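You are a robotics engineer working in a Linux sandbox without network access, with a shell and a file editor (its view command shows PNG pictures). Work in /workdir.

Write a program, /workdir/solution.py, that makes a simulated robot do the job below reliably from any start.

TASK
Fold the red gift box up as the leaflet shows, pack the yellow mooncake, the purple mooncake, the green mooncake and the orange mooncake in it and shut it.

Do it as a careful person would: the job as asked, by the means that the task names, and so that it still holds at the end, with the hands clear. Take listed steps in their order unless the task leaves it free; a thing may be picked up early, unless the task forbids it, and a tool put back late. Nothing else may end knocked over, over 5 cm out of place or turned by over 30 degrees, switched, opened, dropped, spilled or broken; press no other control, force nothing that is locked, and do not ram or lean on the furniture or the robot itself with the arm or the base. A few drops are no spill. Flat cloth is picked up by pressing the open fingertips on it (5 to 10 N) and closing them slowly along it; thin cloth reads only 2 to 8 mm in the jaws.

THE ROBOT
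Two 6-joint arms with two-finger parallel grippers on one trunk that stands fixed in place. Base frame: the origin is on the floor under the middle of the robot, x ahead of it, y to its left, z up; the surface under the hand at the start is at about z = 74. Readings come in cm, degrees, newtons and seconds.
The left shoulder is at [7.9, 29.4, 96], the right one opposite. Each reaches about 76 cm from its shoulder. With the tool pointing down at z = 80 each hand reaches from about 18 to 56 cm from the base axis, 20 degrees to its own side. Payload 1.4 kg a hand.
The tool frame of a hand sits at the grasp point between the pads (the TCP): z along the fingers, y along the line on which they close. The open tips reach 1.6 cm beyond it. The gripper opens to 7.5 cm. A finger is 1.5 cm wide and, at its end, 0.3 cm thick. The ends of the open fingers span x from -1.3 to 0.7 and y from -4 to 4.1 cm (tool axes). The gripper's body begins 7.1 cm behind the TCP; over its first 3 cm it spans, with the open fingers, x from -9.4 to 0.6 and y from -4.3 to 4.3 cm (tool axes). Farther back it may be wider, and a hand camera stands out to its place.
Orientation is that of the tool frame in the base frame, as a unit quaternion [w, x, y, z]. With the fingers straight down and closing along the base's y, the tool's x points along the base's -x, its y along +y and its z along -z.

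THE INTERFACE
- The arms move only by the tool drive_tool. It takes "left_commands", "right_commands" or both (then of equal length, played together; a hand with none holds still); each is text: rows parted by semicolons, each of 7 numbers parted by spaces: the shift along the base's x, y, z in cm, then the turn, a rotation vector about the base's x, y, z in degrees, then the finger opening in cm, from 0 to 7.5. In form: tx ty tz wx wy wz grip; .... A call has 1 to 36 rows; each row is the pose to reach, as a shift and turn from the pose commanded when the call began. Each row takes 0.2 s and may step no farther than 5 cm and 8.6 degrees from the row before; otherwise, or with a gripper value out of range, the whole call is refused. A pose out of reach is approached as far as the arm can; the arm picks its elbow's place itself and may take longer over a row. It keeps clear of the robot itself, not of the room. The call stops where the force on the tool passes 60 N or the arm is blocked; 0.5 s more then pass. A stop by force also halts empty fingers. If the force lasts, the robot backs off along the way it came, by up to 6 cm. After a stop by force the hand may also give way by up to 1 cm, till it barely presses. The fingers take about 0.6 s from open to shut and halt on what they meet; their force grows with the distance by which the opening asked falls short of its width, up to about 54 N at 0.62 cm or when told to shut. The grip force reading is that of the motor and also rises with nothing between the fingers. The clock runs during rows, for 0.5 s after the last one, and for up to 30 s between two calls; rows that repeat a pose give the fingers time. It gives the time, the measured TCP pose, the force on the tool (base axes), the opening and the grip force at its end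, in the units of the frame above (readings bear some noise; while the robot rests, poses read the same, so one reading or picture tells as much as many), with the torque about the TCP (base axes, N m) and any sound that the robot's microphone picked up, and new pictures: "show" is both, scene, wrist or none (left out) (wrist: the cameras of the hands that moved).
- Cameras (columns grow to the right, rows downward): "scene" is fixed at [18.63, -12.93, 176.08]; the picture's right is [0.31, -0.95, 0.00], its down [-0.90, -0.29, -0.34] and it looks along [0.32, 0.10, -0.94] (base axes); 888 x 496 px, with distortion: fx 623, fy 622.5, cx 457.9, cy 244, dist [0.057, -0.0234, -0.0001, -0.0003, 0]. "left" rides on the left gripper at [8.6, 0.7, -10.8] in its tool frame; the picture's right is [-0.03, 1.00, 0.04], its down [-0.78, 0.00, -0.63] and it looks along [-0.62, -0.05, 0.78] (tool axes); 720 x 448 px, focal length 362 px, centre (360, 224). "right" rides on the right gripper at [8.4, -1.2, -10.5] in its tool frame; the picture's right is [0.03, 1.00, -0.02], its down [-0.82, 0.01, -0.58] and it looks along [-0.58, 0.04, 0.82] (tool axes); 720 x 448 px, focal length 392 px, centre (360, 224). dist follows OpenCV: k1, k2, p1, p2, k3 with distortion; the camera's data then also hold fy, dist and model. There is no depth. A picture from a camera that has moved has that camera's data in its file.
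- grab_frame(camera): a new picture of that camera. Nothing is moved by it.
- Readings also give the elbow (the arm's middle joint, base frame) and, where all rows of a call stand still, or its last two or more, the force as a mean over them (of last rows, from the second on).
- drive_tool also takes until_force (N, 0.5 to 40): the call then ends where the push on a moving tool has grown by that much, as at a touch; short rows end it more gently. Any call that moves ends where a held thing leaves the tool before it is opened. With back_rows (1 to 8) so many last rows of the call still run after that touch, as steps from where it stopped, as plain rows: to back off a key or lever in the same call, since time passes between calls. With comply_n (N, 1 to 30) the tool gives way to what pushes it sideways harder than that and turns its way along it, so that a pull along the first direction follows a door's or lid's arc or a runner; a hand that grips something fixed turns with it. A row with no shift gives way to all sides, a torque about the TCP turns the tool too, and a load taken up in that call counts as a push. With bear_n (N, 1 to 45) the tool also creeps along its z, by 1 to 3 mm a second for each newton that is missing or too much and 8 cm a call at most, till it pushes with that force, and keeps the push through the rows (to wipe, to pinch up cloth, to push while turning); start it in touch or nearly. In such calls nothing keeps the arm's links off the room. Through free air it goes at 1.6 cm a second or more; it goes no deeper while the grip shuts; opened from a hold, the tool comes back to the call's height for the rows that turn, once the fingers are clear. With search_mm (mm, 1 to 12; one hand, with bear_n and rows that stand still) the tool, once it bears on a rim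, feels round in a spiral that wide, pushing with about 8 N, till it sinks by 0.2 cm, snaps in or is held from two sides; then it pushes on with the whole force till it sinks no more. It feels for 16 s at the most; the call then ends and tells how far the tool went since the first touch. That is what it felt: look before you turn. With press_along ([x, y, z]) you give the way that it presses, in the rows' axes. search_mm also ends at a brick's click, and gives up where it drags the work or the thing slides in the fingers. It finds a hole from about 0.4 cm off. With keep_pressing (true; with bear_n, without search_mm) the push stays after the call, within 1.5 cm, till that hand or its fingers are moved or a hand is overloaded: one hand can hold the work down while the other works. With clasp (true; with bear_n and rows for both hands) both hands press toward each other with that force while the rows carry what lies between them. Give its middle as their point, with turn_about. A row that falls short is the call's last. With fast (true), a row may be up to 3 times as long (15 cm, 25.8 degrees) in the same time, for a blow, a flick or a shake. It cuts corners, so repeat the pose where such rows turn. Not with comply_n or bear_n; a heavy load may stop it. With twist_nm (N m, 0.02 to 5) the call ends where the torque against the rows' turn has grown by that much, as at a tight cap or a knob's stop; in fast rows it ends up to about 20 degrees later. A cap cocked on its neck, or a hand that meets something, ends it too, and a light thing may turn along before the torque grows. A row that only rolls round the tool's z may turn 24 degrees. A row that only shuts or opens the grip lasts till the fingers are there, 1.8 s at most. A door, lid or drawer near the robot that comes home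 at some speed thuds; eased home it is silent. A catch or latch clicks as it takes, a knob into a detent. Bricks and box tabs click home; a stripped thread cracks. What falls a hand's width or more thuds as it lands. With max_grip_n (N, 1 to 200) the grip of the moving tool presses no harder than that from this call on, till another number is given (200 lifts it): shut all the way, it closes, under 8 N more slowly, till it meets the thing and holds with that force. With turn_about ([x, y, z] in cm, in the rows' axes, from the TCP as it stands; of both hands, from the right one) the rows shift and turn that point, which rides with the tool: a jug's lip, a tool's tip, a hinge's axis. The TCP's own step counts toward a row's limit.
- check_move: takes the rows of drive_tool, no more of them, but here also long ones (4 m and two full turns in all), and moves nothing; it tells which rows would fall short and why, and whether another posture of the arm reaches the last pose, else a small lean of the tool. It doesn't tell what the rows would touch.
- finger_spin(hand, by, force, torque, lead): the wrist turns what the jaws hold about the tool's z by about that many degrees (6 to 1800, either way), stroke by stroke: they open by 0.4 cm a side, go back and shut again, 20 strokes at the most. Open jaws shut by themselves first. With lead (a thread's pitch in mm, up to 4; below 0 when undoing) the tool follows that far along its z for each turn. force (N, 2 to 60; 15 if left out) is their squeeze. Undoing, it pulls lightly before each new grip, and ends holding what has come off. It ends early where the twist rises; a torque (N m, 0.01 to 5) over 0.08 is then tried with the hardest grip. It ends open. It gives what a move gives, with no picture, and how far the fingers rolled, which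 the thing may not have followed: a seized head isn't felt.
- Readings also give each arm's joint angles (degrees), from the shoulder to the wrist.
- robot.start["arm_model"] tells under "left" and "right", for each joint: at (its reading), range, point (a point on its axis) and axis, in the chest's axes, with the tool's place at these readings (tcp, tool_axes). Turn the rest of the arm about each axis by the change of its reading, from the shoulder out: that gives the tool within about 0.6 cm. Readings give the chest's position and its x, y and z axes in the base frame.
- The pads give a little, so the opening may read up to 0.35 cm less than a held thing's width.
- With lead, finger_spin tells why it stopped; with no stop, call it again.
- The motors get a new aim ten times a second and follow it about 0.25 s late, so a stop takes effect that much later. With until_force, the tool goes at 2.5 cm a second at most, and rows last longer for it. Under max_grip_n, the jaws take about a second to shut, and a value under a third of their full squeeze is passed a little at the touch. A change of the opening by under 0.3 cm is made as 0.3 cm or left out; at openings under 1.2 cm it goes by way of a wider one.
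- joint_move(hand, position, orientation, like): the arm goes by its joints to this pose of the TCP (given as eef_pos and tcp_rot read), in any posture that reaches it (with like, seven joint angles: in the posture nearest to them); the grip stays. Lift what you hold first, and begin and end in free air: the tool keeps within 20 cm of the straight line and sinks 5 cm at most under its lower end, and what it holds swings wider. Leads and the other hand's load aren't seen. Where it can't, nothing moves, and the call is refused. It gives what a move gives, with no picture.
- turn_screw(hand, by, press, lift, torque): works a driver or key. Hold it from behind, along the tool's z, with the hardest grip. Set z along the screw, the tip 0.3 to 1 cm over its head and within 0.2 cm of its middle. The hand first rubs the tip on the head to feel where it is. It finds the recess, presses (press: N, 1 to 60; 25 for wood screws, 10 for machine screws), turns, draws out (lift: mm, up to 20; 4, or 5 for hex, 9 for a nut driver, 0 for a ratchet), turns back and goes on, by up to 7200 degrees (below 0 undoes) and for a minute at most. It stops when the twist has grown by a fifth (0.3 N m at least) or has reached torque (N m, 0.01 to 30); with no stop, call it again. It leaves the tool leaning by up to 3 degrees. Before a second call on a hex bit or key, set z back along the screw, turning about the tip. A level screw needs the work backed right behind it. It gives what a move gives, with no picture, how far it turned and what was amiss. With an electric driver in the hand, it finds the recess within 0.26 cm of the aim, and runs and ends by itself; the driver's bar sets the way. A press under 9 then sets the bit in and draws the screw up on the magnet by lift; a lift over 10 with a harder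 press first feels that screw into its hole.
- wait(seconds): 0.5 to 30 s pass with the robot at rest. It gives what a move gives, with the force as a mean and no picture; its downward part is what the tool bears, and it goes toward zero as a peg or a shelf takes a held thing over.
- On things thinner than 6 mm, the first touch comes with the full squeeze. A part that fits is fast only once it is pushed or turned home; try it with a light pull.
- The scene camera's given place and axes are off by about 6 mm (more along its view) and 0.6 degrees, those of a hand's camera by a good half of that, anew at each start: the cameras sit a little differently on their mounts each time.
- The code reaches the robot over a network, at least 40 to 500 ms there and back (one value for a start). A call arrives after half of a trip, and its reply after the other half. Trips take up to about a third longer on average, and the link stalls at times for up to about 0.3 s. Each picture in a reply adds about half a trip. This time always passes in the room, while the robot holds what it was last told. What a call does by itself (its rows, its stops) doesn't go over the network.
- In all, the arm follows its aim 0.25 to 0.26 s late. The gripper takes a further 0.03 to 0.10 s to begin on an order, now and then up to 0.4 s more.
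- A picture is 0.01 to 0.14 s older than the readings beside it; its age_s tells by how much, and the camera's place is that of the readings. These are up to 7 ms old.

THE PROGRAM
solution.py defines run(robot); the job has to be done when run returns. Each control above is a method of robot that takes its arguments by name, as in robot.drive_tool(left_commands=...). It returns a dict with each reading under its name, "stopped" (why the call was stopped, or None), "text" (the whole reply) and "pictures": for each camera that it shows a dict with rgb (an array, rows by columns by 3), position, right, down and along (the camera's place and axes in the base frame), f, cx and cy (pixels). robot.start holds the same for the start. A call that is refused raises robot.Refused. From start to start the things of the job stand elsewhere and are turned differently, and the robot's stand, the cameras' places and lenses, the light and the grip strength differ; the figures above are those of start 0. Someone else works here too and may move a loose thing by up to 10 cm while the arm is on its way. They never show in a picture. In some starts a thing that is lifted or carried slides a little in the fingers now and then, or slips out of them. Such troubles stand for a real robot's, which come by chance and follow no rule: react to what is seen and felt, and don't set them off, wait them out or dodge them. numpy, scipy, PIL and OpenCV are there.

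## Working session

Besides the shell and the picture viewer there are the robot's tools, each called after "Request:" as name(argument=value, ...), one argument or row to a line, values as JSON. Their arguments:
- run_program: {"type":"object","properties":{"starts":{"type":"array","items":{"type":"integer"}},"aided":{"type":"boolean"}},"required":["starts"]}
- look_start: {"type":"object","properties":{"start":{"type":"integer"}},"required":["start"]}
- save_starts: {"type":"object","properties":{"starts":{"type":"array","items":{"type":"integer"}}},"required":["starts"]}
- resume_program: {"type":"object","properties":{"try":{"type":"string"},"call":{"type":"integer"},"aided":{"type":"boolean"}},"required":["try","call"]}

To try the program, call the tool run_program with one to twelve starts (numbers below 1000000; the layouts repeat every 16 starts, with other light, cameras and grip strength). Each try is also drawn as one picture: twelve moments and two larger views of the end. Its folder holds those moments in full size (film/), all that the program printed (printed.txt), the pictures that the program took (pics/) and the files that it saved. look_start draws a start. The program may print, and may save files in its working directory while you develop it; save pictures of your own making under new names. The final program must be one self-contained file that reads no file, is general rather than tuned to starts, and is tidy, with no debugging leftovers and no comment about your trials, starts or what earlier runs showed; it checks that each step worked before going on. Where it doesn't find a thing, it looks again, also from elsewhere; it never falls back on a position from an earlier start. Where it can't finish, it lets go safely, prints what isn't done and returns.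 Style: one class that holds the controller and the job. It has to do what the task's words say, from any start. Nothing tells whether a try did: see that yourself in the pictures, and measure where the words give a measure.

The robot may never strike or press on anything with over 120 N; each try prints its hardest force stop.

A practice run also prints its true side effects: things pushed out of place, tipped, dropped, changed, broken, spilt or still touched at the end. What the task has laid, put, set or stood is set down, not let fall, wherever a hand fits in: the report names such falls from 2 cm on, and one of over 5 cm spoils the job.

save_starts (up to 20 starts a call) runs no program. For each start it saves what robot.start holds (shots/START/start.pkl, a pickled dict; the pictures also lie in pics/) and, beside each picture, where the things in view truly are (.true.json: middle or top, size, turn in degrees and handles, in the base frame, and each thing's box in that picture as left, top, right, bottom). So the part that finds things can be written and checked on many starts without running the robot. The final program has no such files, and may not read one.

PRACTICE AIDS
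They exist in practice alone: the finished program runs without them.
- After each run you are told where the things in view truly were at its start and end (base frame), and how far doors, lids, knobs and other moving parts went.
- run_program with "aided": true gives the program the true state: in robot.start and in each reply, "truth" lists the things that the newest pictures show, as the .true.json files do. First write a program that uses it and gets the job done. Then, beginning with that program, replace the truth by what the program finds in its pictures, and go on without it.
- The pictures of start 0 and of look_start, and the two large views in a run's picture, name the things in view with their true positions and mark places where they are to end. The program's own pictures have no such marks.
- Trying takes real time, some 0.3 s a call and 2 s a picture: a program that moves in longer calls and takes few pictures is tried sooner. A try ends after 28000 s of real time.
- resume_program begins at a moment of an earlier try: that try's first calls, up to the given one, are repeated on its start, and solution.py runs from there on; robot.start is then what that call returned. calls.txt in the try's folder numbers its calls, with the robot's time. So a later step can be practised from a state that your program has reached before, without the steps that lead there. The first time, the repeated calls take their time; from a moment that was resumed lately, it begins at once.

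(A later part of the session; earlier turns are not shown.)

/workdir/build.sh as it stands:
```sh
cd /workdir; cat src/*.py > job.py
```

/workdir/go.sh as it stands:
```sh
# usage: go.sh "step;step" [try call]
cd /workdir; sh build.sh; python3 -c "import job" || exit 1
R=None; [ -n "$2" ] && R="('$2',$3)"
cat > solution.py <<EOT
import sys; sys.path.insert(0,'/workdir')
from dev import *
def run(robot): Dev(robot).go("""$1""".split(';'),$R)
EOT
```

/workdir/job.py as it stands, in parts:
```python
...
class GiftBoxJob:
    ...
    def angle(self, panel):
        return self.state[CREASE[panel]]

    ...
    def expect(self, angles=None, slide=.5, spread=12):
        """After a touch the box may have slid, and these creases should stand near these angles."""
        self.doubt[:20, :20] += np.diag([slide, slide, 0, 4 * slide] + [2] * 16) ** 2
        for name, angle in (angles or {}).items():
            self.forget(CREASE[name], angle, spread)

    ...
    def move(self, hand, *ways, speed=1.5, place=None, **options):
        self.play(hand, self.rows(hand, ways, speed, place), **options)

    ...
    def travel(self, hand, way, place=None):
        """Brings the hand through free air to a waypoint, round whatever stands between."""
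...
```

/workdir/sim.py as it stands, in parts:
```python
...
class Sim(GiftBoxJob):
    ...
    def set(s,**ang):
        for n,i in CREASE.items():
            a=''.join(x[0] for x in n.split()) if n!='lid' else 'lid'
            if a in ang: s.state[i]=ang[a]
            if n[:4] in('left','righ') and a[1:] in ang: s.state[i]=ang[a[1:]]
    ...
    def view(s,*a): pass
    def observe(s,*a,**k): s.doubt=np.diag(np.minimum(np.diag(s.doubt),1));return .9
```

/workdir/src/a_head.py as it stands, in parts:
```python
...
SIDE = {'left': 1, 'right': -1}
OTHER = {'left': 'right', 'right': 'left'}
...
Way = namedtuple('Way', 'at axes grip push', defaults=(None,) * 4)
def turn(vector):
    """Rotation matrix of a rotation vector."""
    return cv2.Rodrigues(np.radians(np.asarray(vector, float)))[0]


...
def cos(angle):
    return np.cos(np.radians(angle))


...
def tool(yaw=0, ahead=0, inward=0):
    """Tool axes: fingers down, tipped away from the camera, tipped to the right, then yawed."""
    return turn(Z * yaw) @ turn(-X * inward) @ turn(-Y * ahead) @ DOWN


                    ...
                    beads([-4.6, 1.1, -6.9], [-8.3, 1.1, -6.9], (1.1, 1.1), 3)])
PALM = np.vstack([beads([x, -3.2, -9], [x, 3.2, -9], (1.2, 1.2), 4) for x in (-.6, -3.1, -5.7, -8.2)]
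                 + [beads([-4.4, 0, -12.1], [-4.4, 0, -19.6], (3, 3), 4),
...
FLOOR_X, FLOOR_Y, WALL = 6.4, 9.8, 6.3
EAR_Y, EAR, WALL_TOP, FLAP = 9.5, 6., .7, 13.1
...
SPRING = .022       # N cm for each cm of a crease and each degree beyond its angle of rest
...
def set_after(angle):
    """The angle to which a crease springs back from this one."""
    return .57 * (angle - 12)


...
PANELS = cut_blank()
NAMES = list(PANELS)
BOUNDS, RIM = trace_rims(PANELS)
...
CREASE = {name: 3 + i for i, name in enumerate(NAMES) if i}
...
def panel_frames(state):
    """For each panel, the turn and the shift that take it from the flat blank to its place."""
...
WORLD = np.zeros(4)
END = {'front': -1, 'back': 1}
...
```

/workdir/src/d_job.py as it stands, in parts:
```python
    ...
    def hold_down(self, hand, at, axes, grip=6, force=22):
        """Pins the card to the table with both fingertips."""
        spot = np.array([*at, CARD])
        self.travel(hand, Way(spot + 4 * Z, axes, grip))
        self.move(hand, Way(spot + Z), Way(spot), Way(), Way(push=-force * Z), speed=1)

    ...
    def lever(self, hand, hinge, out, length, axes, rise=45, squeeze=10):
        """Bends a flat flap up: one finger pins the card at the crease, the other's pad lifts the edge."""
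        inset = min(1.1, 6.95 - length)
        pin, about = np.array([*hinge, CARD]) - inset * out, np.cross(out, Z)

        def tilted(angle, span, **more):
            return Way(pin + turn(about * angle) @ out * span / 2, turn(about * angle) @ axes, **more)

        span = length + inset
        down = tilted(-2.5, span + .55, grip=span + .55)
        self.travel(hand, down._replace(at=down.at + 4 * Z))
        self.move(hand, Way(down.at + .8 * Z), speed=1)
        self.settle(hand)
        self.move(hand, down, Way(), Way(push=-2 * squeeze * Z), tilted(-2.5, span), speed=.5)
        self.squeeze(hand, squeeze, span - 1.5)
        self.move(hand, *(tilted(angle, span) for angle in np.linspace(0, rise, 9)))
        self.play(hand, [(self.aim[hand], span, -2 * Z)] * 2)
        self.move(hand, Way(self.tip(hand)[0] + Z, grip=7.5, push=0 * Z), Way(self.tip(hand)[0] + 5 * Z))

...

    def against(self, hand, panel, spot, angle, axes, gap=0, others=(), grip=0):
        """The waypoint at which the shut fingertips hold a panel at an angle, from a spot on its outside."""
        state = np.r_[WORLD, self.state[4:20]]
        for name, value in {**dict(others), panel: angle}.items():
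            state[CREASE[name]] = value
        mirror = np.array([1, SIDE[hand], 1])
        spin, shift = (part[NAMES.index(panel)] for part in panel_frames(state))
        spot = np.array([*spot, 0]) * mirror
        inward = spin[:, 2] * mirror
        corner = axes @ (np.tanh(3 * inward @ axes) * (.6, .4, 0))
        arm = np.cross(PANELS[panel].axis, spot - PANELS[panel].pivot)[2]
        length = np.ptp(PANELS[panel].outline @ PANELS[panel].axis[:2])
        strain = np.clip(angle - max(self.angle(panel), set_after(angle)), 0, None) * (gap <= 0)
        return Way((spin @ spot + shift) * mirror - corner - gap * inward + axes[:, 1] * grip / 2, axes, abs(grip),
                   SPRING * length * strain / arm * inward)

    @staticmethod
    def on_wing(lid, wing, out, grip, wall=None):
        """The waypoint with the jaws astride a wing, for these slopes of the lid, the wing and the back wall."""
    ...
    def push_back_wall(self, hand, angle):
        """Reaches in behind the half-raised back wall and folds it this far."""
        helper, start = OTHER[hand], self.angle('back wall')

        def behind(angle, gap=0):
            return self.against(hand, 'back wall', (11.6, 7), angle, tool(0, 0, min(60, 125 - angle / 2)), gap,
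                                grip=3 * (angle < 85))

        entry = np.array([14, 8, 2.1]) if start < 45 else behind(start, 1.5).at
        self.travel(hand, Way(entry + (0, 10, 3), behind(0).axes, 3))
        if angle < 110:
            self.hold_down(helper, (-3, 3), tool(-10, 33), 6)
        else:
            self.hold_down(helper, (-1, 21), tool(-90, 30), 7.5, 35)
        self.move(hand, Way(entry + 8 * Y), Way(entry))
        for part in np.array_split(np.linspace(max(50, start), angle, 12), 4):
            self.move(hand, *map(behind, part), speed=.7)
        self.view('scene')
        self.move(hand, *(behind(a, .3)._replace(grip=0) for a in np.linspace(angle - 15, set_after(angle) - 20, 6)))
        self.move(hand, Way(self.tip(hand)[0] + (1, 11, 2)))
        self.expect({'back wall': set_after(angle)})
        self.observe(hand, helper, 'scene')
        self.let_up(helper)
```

```bash
cd /workdir && python3 - <<'E'
s=open('src/a_head.py').read()
s=s.replace('''    """The angle to which a crease springs back from this one."""
    return .57 * (angle - 12)''','''    """The angle to which a crease springs back after it has been held at this one."""
    return .62 * (angle - 10)''')
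s=s.replace('''PALM = np.vstack(''','''FINGER_EDGES = np.array([[x, k * (.35 + .28 * up), -up] for up in np.arange(0, 6.1, .25)
                         for x in (.55, -.65 - up) for k in (1, -1)])
PALM = np.vstack(''')
open('src/a_head.py','w').write(s)
s=open('src/d_job.py').read()
a=s.index("    def against");b=s.index("    @staticmethod\n    def on_wing")
s=s[:a]+'''    def dwell(self, seconds=5):
        """Gives a bent crease the time to set."""
        self.reading = self.robot.wait(seconds=seconds)

    def against(self, hand, panel, spot, angle, axes, depth=0, gap=0, others=()):
        """The waypoint at which the shut fingers hold a panel at an angle from its outside.

        They touch it near `spot` of the flat blank, `depth` above their tips."""
        state = np.r_[WORLD, self.state[4:20]]
        for name, value in {**dict(others), panel: angle}.items():
            state[CREASE[name]] = value
        index, (_, pivot, hinge, outline) = NAMES.index(panel), PANELS[panel]
        mirror = np.array([1, SIDE[hand], 1])
        spin, shift = (part[index] for part in panel_frames(state))
        spin, spot = mirror[:, None] * spin, np.array([*spot, 0]) * mirror
        edges = FINGER_EDGES @ axes.T @ spin
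        level = edges[FINGER_EDGES[:, 2] == -depth]
        weights = np.exp(5 * level[:, 2])
        tip = spot - weights @ level / weights.sum()
        edges += tip
        over = (BOUNDS[index, :, :2] @ edges[:, :2].T < BOUNDS[index, :, 2:]).all(0)
        tip[2] -= edges[over, 2].max(initial=0) + gap
        strain = max(0, angle - max(self.angle(panel), set_after(angle))) * (gap <= 0)
        force = SPRING * np.ptp(outline @ hinge[:2]) * strain / np.cross(hinge, spot - pivot)[2]
        return Way(spin @ tip + shift * mirror, axes, 0, force * spin[:, 2])

    @staticmethod
    def spread(way, grip):
        """The waypoint with the jaws open and the inner finger where the shut ones were."""
        return way._replace(at=way.at + way.axes[:, 1] * grip / 2, grip=grip)

'''+s[b:]
s=s.replace('''            return self.against(hand, 'back wall', (11.6, 7), angle, tool(0, 0, min(60, 125 - angle / 2)), gap,
                                grip=3 * (angle < 85))
''','''            way = self.against(hand, 'back wall', (11.6, 7), angle, tool(0, 0, 60), gap=gap)
            return self.spread(way, 3 * (angle < 85 and not gap))
''')
s=s.replace('''        for part in np.array_split(np.linspace(max(50, start), angle, 12), 4):
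            self.move(hand, *map(behind, part), speed=.7)
        self.view('scene')
        self.move(hand, *(behind(a, .3)._replace(grip=0) for''','''        self.move(hand, *map(behind, np.linspace(max(50, start), angle, 12)), speed=.7)
        if angle > 130:
            self.move(hand, Way(push=behind(angle).push * 1.9))
        self.dwell(8)
        self.move(hand, *(behind(a, .3) for''')
s=s.replace("""for angle in np.linspace(0, rise, 9)))
""","""for angle in np.linspace(0, rise, 9)))
        self.dwell(3)
""")
s+='''
    def push_front_wall(self, hand, angle=140):
        """Takes the half-raised front wall by its edge and folds it over."""
        helper, start, axes = OTHER[hand], self.angle('front wall'), tool(-80, 22, -22)

        def behind(angle, gap=0):
            if angle > 85:
                return self.against(hand, 'front wall', (-11.4, 4), angle, axes, gap=gap)
            way = self.against(hand, 'front wall', (-FLOOR_X - WALL, 4), angle, axes, 1.25, gap)
            return way._replace(push=way.push + (gap <= 0) * 3 * cos(angle) * turn(Y * angle) @ X)

        first = behind(start)
        self.travel(hand, Way(first.at + (-1.5, 0, 4), axes, 0))
        self.hold_down(helper, (2.3, 7), tool(-90, 27, -12), 4)
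        self.move(hand, Way(first.at - 1.5 * X), Way(first.at), speed=.7)
        for part in np.array_split(np.linspace(start, angle, 16), 4):
            self.move(hand, *map(behind, part), speed=.7)
        self.move(hand, Way(push=behind(angle).push * 1.9))
        self.dwell(8)
        self.move(hand, *(behind(a, .5) for a in (125, 105, 86, 70)))
        self.move(hand, Way(self.tip(hand)[0] + (-1, 0, 3)))
        self.expect({'front wall': set_after(angle)})
        self.observe(hand, helper, 'scene')

    def fold_ear(self, hand, wall, angle=135):
        """Turns an ear of a standing wall in, and so far beyond that it stays along the floor's edge."""
        ear, end = f'{hand} {wall} ear', END[wall]
        start, upright = self.angle(ear), self.angle(wall + ' wall')

        def behind(angle, gap=0):
            axes = tool(np.clip((angle - 35) / 2, 0, 50), 0, 55) if end > 0 else tool(-80, 25, np.interp(angle, (40, 120), (-20, 0)))
            yields = max(0, angle - set_after(angle)) * cos(angle) / 4 * (gap <= 0)
            return self.against(hand, ear, (end * 9.4, EAR_Y + 4.2), angle, axes, 0, gap, {wall + ' wall': upright + yields})

        first = behind(start, 1.5)
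        self.travel(hand, first._replace(at=first.at + (0, 5, 2) if end > 0 else first.at + 5 * Z))
        self.move(hand, first)
        for part in np.array_split(np.linspace(start, angle, 12), 3):
            self.move(hand, *map(behind, part), speed=.7)
        self.dwell()
        self.move(hand, *(behind(a, .3) for a in np.linspace(angle - 10, 55, 6)))
        self.move(hand, Way(self.tip(hand)[0] + (0, 2, 4)))
        self.expect({ear: set_after(angle)})
        self.observe(hand, OTHER[hand], 'scene')
'''
open('src/d_job.py','w').write(s)
E
cat > t8.py <<'E'
from sim import *
for place in ((41,4.8,74,2),(45,0,74,0),(45,-5,74,-20),(45,10,74,20)):
  s=Sim(place,bw=81,fw=17,llw=20);print(place)
  s.push_front_wall('left');s.fold_ear('left','front');s.fold_ear('left','back');print(*s.warn,sep='\n')
E
sh build.sh; python3 t8.py
sh go.sh "s.push_back_wall('left',138);s.park('right');s.lever('left',(-6.4,-4),-X,WALL,tool(-90,20),38,15);s.expect({'front wall':17});s.observe('left','scene');s.push_front_wall('left');s.fold_ear('left','front');s.fold_ear('left','back')" 029_start0 62
```

```text
(41, 4.8, 74, 2)Traceback (most recent call last):
  File "/workdir/t8.py", line 4, in <module>
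    s.push_front_wall('left');s.fold_ear('left','front');s.fold_ear('left','back');print(*s.warn,sep='\n')
    ~~~~~~~~~~~~~~~~~^^^^^^^^
  File "/workdir/job.py", line 919, in push_front_wall
    self.dwell(8)
    ~~~~~~~~~~^^^
  File "/workdir/job.py", line 816, in dwell
    self.reading = self.robot.wait(seconds=seconds)
                   ^^^^^^^^^^^^^^^
AttributeError: 'R' object has no attribute 'wait'
```

```bash
cd /workdir && ls && wc -l src/*.py && cat src/a_head.py
```

```text
__pycache__
build.sh
cal.pkl
col.py
dev.py
go.sh
job.py
lg.sh
lib.py
mont.py
old_d_job.py
pics
pnp.py
runs
shots
sim.py
solution.py
src
start0
t1.py
t2.py
t3.py
t4.py
t5.py
t6.py
t7.py
t8.py
tr.py
v
vis.py
  288 src/a_head.py
  301 src/b_see.py
  164 src/c_move.py
  191 src/d_job.py
  944 total
"""Folds a roll-end gift box from its flat blank, packs four mooncakes and shuts the lid.

Lengths are in cm and angles in degrees.  The box frame has its origin on the table under the
middle of the box floor, X toward the lid and Y to the left.  Hand poses are those of the point
between the fingertips.  They are written for the left hand and mirrored for the right one.
"""
import re
from collections import namedtuple

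import cv2
import numpy as np
from scipy.spatial import cKDTree
from scipy.spatial.distance import cdist
from scipy.spatial.transform import Rotation

X, Y, Z = np.eye(3)
SIDE = {'left': 1, 'right': -1}
OTHER = {'left': 'right', 'right': 'left'}
CAKES = ('yellow', 'purple', 'green', 'orange')

# A waypoint; what is left out stays as it was.  `push` is the force that the fingertips exert.
Way = namedtuple('Way', 'at axes grip push', defaults=(None,) * 4)


def turn(vector):
    """Rotation matrix of a rotation vector."""
    return cv2.Rodrigues(np.radians(np.asarray(vector, float)))[0]


def turn_of(matrix):
    """Rotation vector of a rotation matrix."""
    return Rotation.from_matrix(matrix).as_rotvec(degrees=True)


def sin(angle):
    return np.sin(np.radians(angle))


def cos(angle):
    return np.cos(np.radians(angle))


def bearing(x, y):
    return np.degrees(np.arctan2(y, x))


def wrap(angle, period=360):
    return (angle + period / 2) % period - period / 2


def tool(yaw=0, ahead=0, inward=0):
    """Tool axes: fingers down, tipped away from the camera, tipped to the right, then yawed."""
    return turn(Z * yaw) @ turn(-X * inward) @ turn(-Y * ahead) @ DOWN


def beads(start, end, radii, count):
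    """A row of spheres, each as x, y, z, radius."""
    return np.c_[np.linspace(start, end, count), np.linspace(*radii, count)]


# ---------------------------------------------------------------------------- the arm

DOWN = np.diag([-1., 1, -1])
UPPER_ARM, FOREARM, WRIST_LINK = 26.4, np.array([24.5, 0, 6]), 7.4
WRIST_TO_TIP, TCP_TO_TIP = np.array([4.4, 0, 18.23]), 1.6
LOWEST = np.array([-146, -86, -72, -176, -86, -115.])
HIGHEST = np.array([146, 116, 83, -3, 86, 115.])
STIFFNESS = np.array([80, 80, 80, 10, 10, 10.])        # N m per radian

FINGER = np.vstack([beads([.3, .2, -.25], [-.6, 1.2, -6.6], (.25, 1.2), 8),
                    beads([-.4, .2, -.25], [-5, 1, -5.4], (.25, 1), 8),
                    beads([-1.2, .5, -2.6], [-2.8, 1.2, -6.6], (.5, 1.2), 3),
                    beads([-4.6, 1.1, -6.9], [-8.3, 1.1, -6.9], (1.1, 1.1), 3)])
FINGER_EDGES = np.array([[x, k * (.35 + .28 * up), -up] for up in np.arange(0, 6.1, .25)
                         for x in (.55, -.65 - up) for k in (1, -1)])
PALM = np.vstack([beads([x, -3.2, -9], [x, 3.2, -9], (1.2, 1.2), 4) for x in (-.6, -3.1, -5.7, -8.2)]
                 + [beads([-4.4, 0, -12.1], [-4.4, 0, -19.6], (3, 3), 4),
                    beads([0, .3, -13.3], [7, .9, -13.3], (.8, .8), 5), [[9, 1, -13.3, 2]]])
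WRIST = np.array([[8, 0, -7.4, 3.4], [6, 0, -7.4, 3.4], [3, 0, -3, 3], [0, -1, 0, 3.6], [0, 1, 0, 3.6]])
LOWER_LINK = beads([3, 0, 6], [22, 0, 6], (3.3, 3), 7)
UPPER_LINK = beads([0, 0, 10], [0, 0, UPPER_ARM], (4.2, 4.5), 5)
TRUNK = np.array([[-9, -42.7, 77.5], [16.6, 42.7, 85.8]])
LEAFLET = np.array([[31, -30, 0], [60, 30, 32]])       # the room kept free behind the flat blank


def shoulder(hand):
    return np.array([6, 30 * SIDE[hand], 96.])


def links(hand, joints):
    """Origin and axes of the upper arm, the forearm, the wrist and the fingertips."""
    swing = turn(Z * joints[0])
    upper, fore, wrist = (swing @ turn(Y * pitch) for pitch in np.cumsum(joints[1:4]))
    axes = wrist @ turn(X * joints[4]) @ turn(Z * joints[5]) @ DOWN
    root = shoulder(hand) + 2 * swing[:, 0]
    elbow = root + UPPER_ARM * upper[:, 2]
    knuckle = elbow + fore @ FOREARM
    tip = knuckle - WRIST_LINK * wrist[:, 2] + axes @ WRIST_TO_TIP
    return (root, upper), (elbow, fore), (knuckle, wrist), (tip, axes)


def jacobian(hand, joints):
    """Motion of the fingertips (shift, then turn) per radian of each joint."""
    (root, upper), (elbow, _), (knuckle, wrist), (tip, axes) = links(hand, joints)
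    centre = tip - axes @ WRIST_TO_TIP
    about = np.array([Z, upper[:, 1], upper[:, 1], upper[:, 1], wrist[:, 0], -axes[:, 2]])
    arms = tip - np.array([shoulder(hand), root, elbow, knuckle, centre, centre])
    return np.c_[np.cross(about, arms), about].T


def solve_arm(hand, tip, axes, offsets=0):
    """Motor angles for a fingertip pose; at the joints' limits the place counts more than the axes."""
    centre = tip - axes @ WRIST_TO_TIP - shoulder(hand)
    swing = bearing(*centre[:2])
    m = turn(-Z * swing) @ axes @ DOWN
    pitch = bearing(m[2, 2], m[0, 2])
    out = np.hypot(*centre[:2]) - 2 + WRIST_LINK * sin(pitch)
    up = centre[2] + WRIST_LINK * cos(pitch)
    fore = np.linalg.norm(FOREARM)
    bend = (out ** 2 + up ** 2 - UPPER_ARM ** 2 - fore ** 2) / (2 * UPPER_ARM * fore)
    bend = np.degrees(np.arccos(np.clip(bend, -1, 1)))
    lift = bearing(up, out) - bearing(UPPER_ARM + fore * cos(bend), fore * sin(bend))
    elbow = bend - 90 + bearing(FOREARM[0], FOREARM[2])
    exact = np.array([swing, lift, elbow, pitch - lift - elbow,
                      -bearing(np.hypot(*m[1, :2]), m[1, 2]), bearing(m[1, 1], m[1, 0])]) - offsets
    joints = np.clip(exact, LOWEST, HIGHEST)
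    if (joints == exact).all():
        return joints
    weight = np.array([1, 1, 1, 3, 3, 3.])
    for _ in range(15):
        at, has = links(hand, joints + offsets)[3]
        miss = np.r_[tip - at, cv2.Rodrigues(axes @ has.T)[0][:, 0]] * weight
        slope = jacobian(hand, joints + offsets) * weight[:, None]
        for _ in range(3):
            step = np.degrees(np.linalg.solve(slope.T @ slope + .3 * np.eye(6), slope.T @ miss))
            slope[:, ((joints <= LOWEST) & (step < 0)) | ((joints >= HIGHEST) & (step > 0))] = 0
        joints = np.clip(joints + step / max(1, np.abs(step).max() / 15), LOWEST, HIGHEST)
        if np.abs(step).max() < .05:
            break
    return joints


# ---------------------------------------------------------------------------- the blank

CARD = .3
FLOOR_X, FLOOR_Y, WALL = 6.4, 9.8, 6.3
EAR_Y, EAR, WALL_TOP, FLAP = 9.5, 6., .7, 13.1
LID_Y, LID, WING, TUCK = 8.76, 12.5, 5.35, 5.8
SPRING = .022       # N cm for each cm of a crease and each degree beyond its angle of rest
Panel = namedtuple('Panel', 'parent pivot axis outline')


def set_after(angle):
    """The angle to which a crease springs back after it has been held at this one."""
    return .62 * (angle - 10)


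def cut_blank():
    """The panels as they lie flat, each hinged to its parent."""
    panels = {}

    def add(name, parent, pivot, away, outline):
        panels[name] = Panel(parent, np.array([*pivot, CARD / 2]), np.cross(away, Z), np.array(outline))

    def both(half):
        return half + [(x, -y) for x, y in reversed(half)]

    top, end = FLOOR_X + WALL, FLOOR_X + WALL + LID
    add('floor', None, (0, 0), X, both([(-FLOOR_X, FLOOR_Y), (FLOOR_X, FLOOR_Y)]))
    for wall, e in (('front', -1), ('back', 1)):
        add(wall + ' wall', 'floor', (e * FLOOR_X, 0), e * X, both([(e * FLOOR_X, EAR_Y), (e * top, EAR_Y)]))
    add('lid', 'back wall', (top, 0), X, both([(top, LID_Y), (end, LID_Y)]))
    corner = [(end + TUCK - 2.8 + 2.8 * sin(a), 5.45 + 2.8 * cos(a)) for a in (0, 30, 60, 90)]
    add('tuck flap', 'lid', (end, 0), X, both([(end, 8.25)] + corner))
    ear = np.array([(6.7, EAR_Y), (6.7, EAR_Y + EAR), (10.8, EAR_Y + EAR), (12.2, 13.2), (12.4, EAR_Y)])
    wing = np.array([(13, LID_Y), (13.2, 9.7), (13.9, 10.9), (15.2, 12.3),
                     (18.1, LID_Y + WING), (22.6, LID_Y + WING), (24.6, LID_Y)])
    creases = FLOOR_Y + np.array([0, WALL, WALL + WALL_TOP, FLAP])
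    strips = (('outer wall', FLOOR_X, FLOOR_X), ('wall top', 6.05, 6.05), ('inner wall', 6.05, 5.8))
    for side, k in SIDE.items():
        for wall, e in (('front', -1), ('back', 1)):
            add(f'{side} {wall} ear', wall + ' wall', (0, k * EAR_Y), k * Y, ear * (e, k))
        add(side + ' lid wing', 'lid', (0, k * LID_Y), k * Y, wing * (1, k))
        parent = 'floor'
        for (name, a, b), near, far in zip(strips, k * creases, k * creases[1:]):
            add(f'{side} {name}', parent, (0, near), k * Y, [(-a, near), (-b, far), (b, far), (a, near)])
            parent = f'{side} {name}'
    return panels


def trace_rims(panels):
    """Each panel's bounding lines, and points on its rim: panel, x, y, outward normal, is it a cut."""
    bounds = np.tile([0, 0, 1.], (len(panels), 10, 1))
    points = []
    for i, panel in enumerate(panels.values()):
        for j, (a, b) in enumerate(zip(panel.outline, np.roll(panel.outline, -1, 0))):
            length = np.linalg.norm(b - a)
            normal = (b - a)[::-1] * (1, -1) / length
            normal *= np.sign(normal @ (a - panel.outline.mean(0)))
            bounds[i, j] = *normal, normal @ a
            count = max(1, int(length / .7))
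            points += [(i, *(a + (b - a) * (n + .5) / count), *normal) for n in range(count)]
    points = np.array(points)
    points = points[(points[:, 1] > -12) | (np.abs(points[:, 2]) > 1.3)]       # not at the thumb notch
    beyond = points[:, 1:3] + .1 * points[:, 3:]
    joined = (bounds[..., :2] @ beyond.T < bounds[..., 2:]).all(1).any(0)
    return bounds, np.c_[points, ~joined]


def dot_faces(bounds, rim):
    """Points all over the panels: the panel of each, and its place on the flat blank."""
    grid = np.mgrid[-13:32:1.2, -24:24:1.2].reshape(2, -1)
    panel, spot = np.nonzero((bounds[..., :2] @ grid < bounds[..., 2:]).all(1))
    return np.r_[panel, rim[:, 0].astype(int)], np.r_[grid.T[spot], rim[:, 1:3]]


PANELS = cut_blank()
NAMES = list(PANELS)
BOUNDS, RIM = trace_rims(PANELS)
FACES = dot_faces(BOUNDS, RIM)


def carried_by(name):
    """The panel and those on which it hangs."""
    return [name] + carried_by(PANELS[name].parent) if name else []


HANGS_ON = np.array([[other in carried_by(name) for other in NAMES[1:]] for name in NAMES])

# ---------------------------------------------------------------------------- what is estimated
# One vector holds the box (x, y, z, heading), its crease angles, and the errors of the arms
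# (base shift and turn, joint offsets, tool turn), of the cameras' mounts and of the newest pictures.

CREASE = {name: 3 + i for i, name in enumerate(NAMES) if i}
ARM = {'left': slice(20, 35), 'right': slice(35, 50)}
MOUNT = {'left': slice(50, 56), 'right': slice(56, 62), 'scene': slice(62, 68)}
JITTER = {'left': slice(68, 74), 'right': slice(74, 80), 'scene': slice(80, 86)}
ARM_SPREAD = [.55] * 3 + [.6] * 3 + [.3, .4, .4, 2, 2, 2] + [.2] * 3
MOUNT_SPREAD = [.35] * 3 + [.3] * 3
JITTER_SPREAD = [.08] * 3 + [.15] * 3
FIRST_SPREAD = np.array([3, 3, 1.5, 5] + [.1] * 16 + ARM_SPREAD * 2 + MOUNT_SPREAD * 2
                        + [.7, .7, 1.2, .7, .7, .7] + JITTER_SPREAD * 3)


def panel_frames(state):
    """For each panel, the turn and the shift that take it from the flat blank to its place."""
    turns, shifts = [turn(Z * state[3])], [state[:3]]
    for name in NAMES[1:]:
        panel = PANELS[name]
        parent = NAMES.index(panel.parent)
        fold = turn(panel.axis * state[CREASE[name]])
        turns.append(turns[parent] @ fold)
        shifts.append(shifts[parent] + turns[parent] @ (panel.pivot - fold @ panel.pivot))
    return np.array(turns), np.array(shifts)


def true_links(state, hand, motors):
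    """The arm's links where they truly are at these motor angles."""
    error = state[ARM[hand]]
    base, foot = turn(error[3:6]), shoulder(hand)
    frames = [(foot + error[:3] + base @ (at - foot), base @ axes)
              for at, axes in links(hand, motors + error[6:12])]
    return frames[:3] + [(frames[3][0], frames[3][1] @ turn(error[12:]))]


def project(picture, pose, points):
    """Pixels at which a camera with this pose sees the points."""
    seen = (points - pose[0]) @ pose[1]
    flat = seen[..., :2] / np.maximum(seen[..., 2:], .5)
    if 'dist' in picture:
        r = np.minimum((flat ** 2).sum(-1, keepdims=True), 2.5)
        k1, k2, _, _, k3 = picture['dist']
        flat = flat * (1 + r * (k1 + r * (k2 + r * k3)))
    return flat * (picture['f'], picture.get('fy', picture['f'])) + (picture['cx'], picture['cy'])


def sample(image, pixels):
    return cv2.remap(image, pixels.astype(np.float32), None, cv2.INTER_LINEAR)


def redness(rgb):
    smooth = cv2.GaussianBlur(rgb.astype(np.float32), (0, 0), .6)
    return (smooth[..., 0] - smooth[..., 1]) / (smooth[..., 0] + smooth[..., 1] + 12)


WORLD = np.zeros(4)
END = {'front': -1, 'back': 1}
LOOSE = 6       # a crease angle in more doubt than this is searched for over its whole range
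```

```bash
cd /workdir && cat src/b_see.py
```

```text
View = namedtuple('View', 'camera picture motors red free')


class Unfinished(Exception):
    """A step that could not be done."""


class GiftBoxJob:
    """The controller of both arms and the job that they do."""

    def __init__(self, robot):
        self.robot = robot
        self.reading = robot.start
        self.state = np.zeros(len(FIRST_SPREAD))
        self.doubt = np.diag(FIRST_SPREAD ** 2)
        self.commanded = {hand: self.read_tcp(hand) for hand in SIDE}
        self.aim = {hand: self.motors(hand) for hand in SIDE}
        self.grip = dict.fromkeys(SIDE, 7.5)
        self.push = {hand: np.zeros(3) for hand in SIDE}
        self.drag = {hand: np.zeros(6) for hand in SIDE}
        self.trim = {hand: np.zeros(6) for hand in SIDE}
        self.adrift = set()
        self.red_level = {}
        self.first_place = None
        self.cakes = {}

    # ------------------------------------------------------------------------ readings

    def read_tcp(self, hand):
        w, x, y, z = self.reading[hand + '_tcp_rot']
        return np.array(self.reading[hand + '_eef_pos']), Rotation.from_quat([x, y, z, w]).as_matrix()

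    def motors(self, hand):
        q, k = self.reading[hand + '_joint angles'], SIDE[hand]
        return np.array([-k * q[0], q[1], q[3] - 90, q[4] - 90, k * (q[5] - 90), k * q[6]])

    def width(self, hand):
        return self.reading[hand + '_width']

    def angle(self, panel):
        return self.state[CREASE[panel]]

    def body(self, hand, motors=None, grip=None):
        """The arm as spheres, the fingers first."""
        motors = self.motors(hand) if motors is None else motors
        finger = FINGER + (0, (self.width(hand) if grip is None else grip) / 2, 0, 0)
        gripper = np.vstack([finger, finger * (1, -1, 1, 1), PALM * (1, SIDE[hand], 1, 1)])
        parts = zip((gripper, WRIST, LOWER_LINK, UPPER_LINK), true_links(self.state, hand, motors)[::-1])
        return np.vstack([np.c_[part[:, :3] @ axes.T + at, part[:, 3]] for part, (at, axes) in parts])

    # ------------------------------------------------------------------------ seeing

    def camera_pose(self, state, view):
        picture = view.picture
        at = np.array(picture['position'], float)
        axes = np.array([picture['right'], picture['down'], picture['along']], float).T
        if view.camera in SIDE:
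            read, read_axes = links(view.camera, view.motors)[3]
            tip, tip_axes = true_links(state, view.camera, view.motors)[3]
            fix = tip_axes @ read_axes.T
            at, axes = tip + fix @ (at - read), fix @ axes
        error = state[MOUNT[view.camera]] + state[JITTER[view.camera]]
        return at + axes @ error[:3], axes @ turn(error[3:])

    def view(self, camera, picture=None):
        """A picture with its map of red card (+1, else -1) and of where no arm is in the way."""
        picture = picture or self.robot.grab_frame(camera=camera)['pictures'][camera]
        red = redness(picture['rgb'])
        if camera not in self.red_level and (red > .33).mean() > (.005 if camera == 'scene' else .04):
            self.red_level[camera] = np.median(red[red > .33])
        red = np.clip((red - self.red_level.get(camera, .43) + .1) / .06, -1, 1).astype(np.float32)
        view = View(camera, picture, self.motors(camera) if camera in SIDE else None, red, np.ones_like(red))
        pose = self.camera_pose(self.state, view)
        spheres = np.vstack([self.body(hand) for hand in SIDE if hand != camera] + [self.cake_spheres()])
        depths = (spheres[:, :3] - pose[0]) @ pose[1][:, 2]
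        for pixel, depth, radius in zip(project(picture, pose, spheres[:, :3]), depths, spheres[:, 3]):
            if depth > radius + 1:
                cv2.circle(view.free, pixel.astype(int).tolist(), int(picture['f'] * (radius + .8) / depth), 0, -1)
        if camera in SIDE:
            tip, axes = true_links(self.state, camera, view.motors)[3]
            finger = np.array([[.8, -.2, .3], [.8, .6, .3], [-1, -.2, .3], [-9, -.2, -5.6], [.8, -.2, -9],
                               [.8, 2.9, -6], [.8, 2.9, -9], [-9, 2.9, -6]]) + Y * self.width(camera) / 2
            palm = np.array([[x, y, z] for x in (-9, .8) for y in (-4.8, 4.8) for z in (-6.7, -14)])
            for part in (finger, finger * (1, -1, 1), palm):
                hull = cv2.convexHull(project(picture, pose, part @ axes.T + tip).astype(np.int32))
                cv2.fillConvexPoly(view.free, hull, 0)
        return view

    def cake_spheres(self):
        spots = [(*(cake[:3] + turn(Z * cake[3]) @ (x, y, -1.2)), 1.3) for cake in self.cakes.values()
                 for x in (-1.9, 0, 1.9) for y in (-1.9, 0, 1.9)]
        return np.array(spots).reshape(-1, 4)

    def outline(self, view, pose, frames):
        """Rim points at which the camera should see red card end: panel, place, pixel, outward normal."""
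        turns, shifts = frames
        eye = np.einsum('pji,pj->pi', turns, pose[0] - shifts)
        panel = RIM[:, 0].astype(int)
        facing = np.sign(eye[panel, 2:] - CARD / 2)
        points = np.einsum('pij,pj->pi', turns[panel], np.c_[RIM[:, 1:3], (1 + facing) * CARD / 2]) + shifts[panel]
        outward = np.einsum('pij,pj->pi', turns[panel, :, :2], RIM[:, 3:5])
        through = -facing * turns[panel, :, 2]
        pixel, along, within, behind = project(view.picture, pose, np.array(
            [points, points + .1 * np.cross(outward, through), points - outward, points + CARD * through]))
        normal = (along - pixel)[:, ::-1] * (1, -1)
        normal /= np.linalg.norm(normal, axis=1, keepdims=True) + 1e-9
        face = ((pixel - within) * normal).sum(1)
        normal *= np.sign(face)[:, None]
        cut_shows = (RIM[:, 5] > 0) & (((behind - pixel) * normal).sum(1) > 2.2)
        depth = (points - pose[0]) @ pose[1][:, 2]
        keep = np.flatnonzero((np.abs(face) > 2) & (depth > 3) & (sample(view.free, pixel[None])[0] > .99))
        rays = points[keep] - pose[0]
        beside = rays + (normal[keep] @ pose[1][:, :2].T) * (.25 + depth[keep, None] * 2 / view.picture['f'])

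        def first_hit(rays):
            local = rays @ turns
            reach = (CARD / 2 - eye[:, 2:]) / (local[..., 2] + 1e-9)
            spots = eye[:, None, :2] + local[..., :2] * reach[..., None]
            hit = (BOUNDS[..., :2] @ spots.transpose(0, 2, 1) < BOUNDS[..., 2:] + .05).all(1) & (reach > 0)
            hit &= np.arange(len(NAMES))[:, None] != panel[keep]
            return np.where(hit, reach, np.inf).min(0)

        keep = keep[(first_hit(rays) > 1) & (cut_shows[keep] | np.isinf(first_hit(beside)))]
        return panel[keep], points[keep], pixel[keep], normal[keep]

    @staticmethod
    def find_edges(view, pixel, normal, reach):
        """How far along each normal the nearest end of red card lies, and whether there is one."""
        steps = np.arange(-reach - 3, reach + 4)
        lines = pixel[:, None] + normal[:, None] * steps[:, None]
        red = sample(view.red, lines)
        ends = ((red[:, 3:-3] > 0) & (red[:, 4:-2] <= 0) & (red[:, 1:-5] + red[:, 2:-4] > 1)
                & (sample(view.free, lines)[:, 5:-1] > .99))
        best = np.where(ends, np.abs(steps[3:-3]), 999).argmin(1)
        rows = np.arange(len(best))
        inner, outer = red[rows, best + 3], red[rows, best + 4]
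        return steps[best + 3] + inner / np.maximum(inner - outer, 1e-3), ends[rows, best]

    def camera_slopes(self, view):
        """Shift and turn of the camera per unit of each estimated quantity."""
        at, axes = self.camera_pose(self.state, view)
        slopes = np.zeros((6, len(self.state)))
        for i in np.r_[MOUNT[view.camera], JITTER[view.camera], ARM.get(view.camera, slice(0))]:
            moved = self.state.copy()
            moved[i] += .1
            new_at, new_axes = self.camera_pose(moved, view)
            spin = np.linalg.solve(axes.T, new_axes.T).T
            slopes[:, i] = np.r_[new_at - at, (spin - spin.T)[[2, 0, 1], [1, 2, 0]] / 2] * 10
        return slopes

    def fit(self, views, slopes, state, reaches):
        """Moves the estimate until the box's outline lies on the edges in the views."""
        prior = np.linalg.inv(self.doubt)
        before = np.where(np.diag(self.doubt) > LOOSE ** 2, state, self.state)
        state, known = state.copy(), prior
        for reach in reaches:
            turns, shifts = frames = panel_frames(state)
            hinges = np.array([turns[i] @ PANELS[name].axis for i, name in enumerate(NAMES)])[1:]
            pivots = np.array([turns[i] @ PANELS[name].pivot + shifts[i] for i, name in enumerate(NAMES)])[1:]
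            rows, misses = [np.zeros((0, len(state)))], [np.zeros(0)]
            for view, slope in zip(views, slopes):
                at, axes = pose = self.camera_pose(state, view)
                panel, points, pixel, normal = self.outline(view, pose, frames)
                if not len(panel):
                    continue
                miss, found = self.find_edges(view, pixel, normal, reach)
                seen = (points - at) @ axes
                pull = (np.c_[normal, -(normal * seen[:, :2]).sum(1) / seen[:, 2]] @ axes.T
                        * view.picture['f'] / seen[:, 2:])
                row = -np.c_[pull, np.cross(points - at, pull)] @ slope
                row[:, :3] = pull
                row[:, 3] = np.radians(np.cross(points - state[:3], pull)[:, 2])
                row[:, 4:20] = HANGS_ON[panel] * np.radians(np.cross(points, pull) @ hinges.T
                                                           + pull @ np.cross(pivots, hinges).T)
                rows.append(row[found])
                misses.append(miss[found])
            rows, misses, step = np.vstack(rows), np.concatenate(misses), np.zeros(len(state))
            for scale in (reach, reach / 2, reach / 3, reach / 3):
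                weighted = rows.T / (1 + ((misses - rows @ step) / scale) ** 2) ** 2 / (reach / 2.5) ** 2
                known = prior + weighted @ rows
                step = np.linalg.solve(known, weighted @ misses + prior @ (before - state))
            state += step
        return state, known

    def agreement(self, views, state):
        """How well the views bear the estimate out: a score, and the share of the outline that is found."""
        turns, shifts = frames = panel_frames(state)
        score = found = expected = 0
        for view in views:
            pose = self.camera_pose(state, view)
            _, _, pixel, normal = self.outline(view, pose, frames)
            if len(pixel):
                miss, there = self.find_edges(view, pixel, normal, 6)
                found += (there * np.exp(-(miss / 3) ** 2)).sum()
                expected += len(pixel)
            drawn = np.zeros(view.red[::4, ::4].shape, np.uint8)
            for panel, spin, shift in zip(PANELS.values(), turns, shifts):
                corners = project(view.picture, pose, panel.outline @ spin[:, :2].T + spin[:, 2] * CARD / 2 + shift)
                cv2.fillConvexPoly(drawn, (corners * 4).astype(np.int32), 1, shift=4)
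            wrong = (drawn > 0) != (view.red[::4, ::4] > 0)
            cell = 4 * np.linalg.norm(pose[0] - state[:3]) / view.picture['f']
            score -= (wrong * view.free[::4, ::4]).sum() * cell ** 2
        return score + 1.5 * found - .5 * expected, found / max(expected, 30)

    def observe(self, *cameras, views=()):
        """Looks through the cameras and updates the estimate; tells the share of the outline that fits."""
        views = list(views) + [self.view(camera) for camera in cameras]
        for view in views:
            self.forget(JITTER[view.camera], 0, JITTER_SPREAD)
            if view.camera in SIDE:
                self.doubt[ARM[view.camera], ARM[view.camera]] += np.eye(15) * .03 ** 2
        slopes = [self.camera_slopes(view) for view in views]
        spread = np.sqrt(np.diag(self.doubt))

        def rate(state):
            score, share = self.agreement(views, state)
            return score - np.minimum(((state - self.state)[:20] / spread[:20]) ** 2, 8).sum(), share

        def settle(state):
            state = self.fit(views, slopes, state, (40, 28, 18, 12, 8))[0]
            for i in 4 + np.flatnonzero(spread[4:20] > LOOSE):
                trials = np.tile(state, (32, 1))
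                trials[1:, i] = np.linspace(0, 120, 31)
                state = max(trials, key=rate)
            state, known = self.fit(views, slopes, state, (12, 8, 5, 4, 4))
            return (*rate(state), state, known)

        best = settle(self.state)
        for stray in np.vstack([np.eye(4)[[0, 1, 3]] * size for size in (1.5, -1.5, 3.5, -3.5)]):
            if best[1] > .72:
                break
            guess = self.state.copy()
            guess[:4] += stray * np.maximum(spread[:4], (1, 1, 0, 4))
            best = max(best, settle(guess), key=lambda result: result[0])
        if best[1] > .4:
            self.state, self.doubt = best[2], np.linalg.inv(best[3])
        return best[1]

    def forget(self, part, value, spread):
        part = np.r_[part]
        self.state[part] = value
        self.doubt[part, :] = self.doubt[:, part] = 0
        self.doubt[part, part] = np.square(spread)

    def expect(self, angles=None, slide=.5, spread=12):
        """After a touch the box may have slid, and these creases should stand near these angles."""
        self.doubt[:20, :20] += np.diag([slide, slide, 0, 4 * slide] + [2] * 16) ** 2
        for name, angle in (angles or {}).items():
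            self.forget(CREASE[name], angle, spread)

    def find_blank(self, views):
        """A first guess of where the flat blank lies, from the views laid out on the table top."""
        ground = np.stack(np.meshgrid(np.arange(-30., 120), np.arange(-90., 90), 74.3, indexing='ij'), -1)[:, :, 0]
        plan = 0
        for view in views:
            pose = self.camera_pose(self.state, view)
            ahead = (ground - pose[0]) @ pose[1][:, 2] > 3
            plan = plan + sample((view.red + .4) * view.free, project(view.picture, pose, ground)) * ahead
        matches = []
        for heading in range(-180, 180, 3):
            shape = np.zeros((75, 75), np.float32)
            for panel in PANELS.values():
                corners = panel.outline @ turn(Z * heading)[:2, :2].T + 37
                cv2.fillConvexPoly(shape, (corners[:, ::-1] * 16).astype(np.int32), 1, shift=4)
            shape = 1.5 * shape - .5 * cv2.dilate(shape, np.ones((7, 7)))
            _, score, _, (column, row) = cv2.minMaxLoc(cv2.matchTemplate(plan, shape, cv2.TM_CCORR))
            matches.append((score, *ground[row + 37, column + 37] - CARD * Z, heading))
        self.forget(slice(4), max(matches)[1:], FIRST_SPREAD[:4])

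    def find_fingertips(self, views):
        """Corrects the mount of a hand's camera by where it sees the open fingertips."""
        hand, picture = views[-1].camera, views[-1].picture
        bright = cv2.GaussianBlur(np.max([v.picture['rgb'][..., 0] for v in views], 0).astype(np.float32), (0, 0), .8)
        corners = np.array([[.45, k * (self.width(hand) / 2 + .19), -.05] for k in (1, -1)])

        def expected(state):
            tip, axes = true_links(state, hand, views[-1].motors)[3]
            return project(picture, self.camera_pose(state, views[-1]), corners @ axes.T + tip).ravel()

        self.forget(JITTER[hand], 0, JITTER_SPREAD)
        seen = []
        for left, top in expected(self.state).reshape(2, 2).astype(int) - 50:
            window = bright[top:top + 115, left:left + 100]
            dark, ground = np.percentile(window[-15:], 12), np.percentile(window[:25], 30)
            _, labels = cv2.connectedComponents((window < (dark + ground) / 2).astype(np.uint8))
            rows, columns = np.nonzero(labels == 1 + np.bincount(labels[-1], minlength=2)[1:].argmax())
            if ground < 1.6 * dark or not len(rows) or rows[0] == 0 or (rows < rows[0] + 3).sum() > 30:
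                return False
            seen += [left + columns[rows < rows[0] + 3].mean(), top + rows[0] - .5]
        slope = np.zeros((4, len(self.state)))
        for i in np.r_[MOUNT[hand]]:
            slope[:, i] = (expected(self.state + .1 * np.eye(len(self.state))[i]) - expected(self.state)) * 10
        miss = seen - expected(self.state)
        weight = np.linalg.inv(slope @ self.doubt @ slope.T + np.eye(4) * 1.5)
        if miss @ weight @ miss > 25:
            return False
        gain = self.doubt @ slope.T @ weight
        self.state = self.state + gain @ miss
        self.doubt = self.doubt - gain @ slope @ self.doubt
        return True
```

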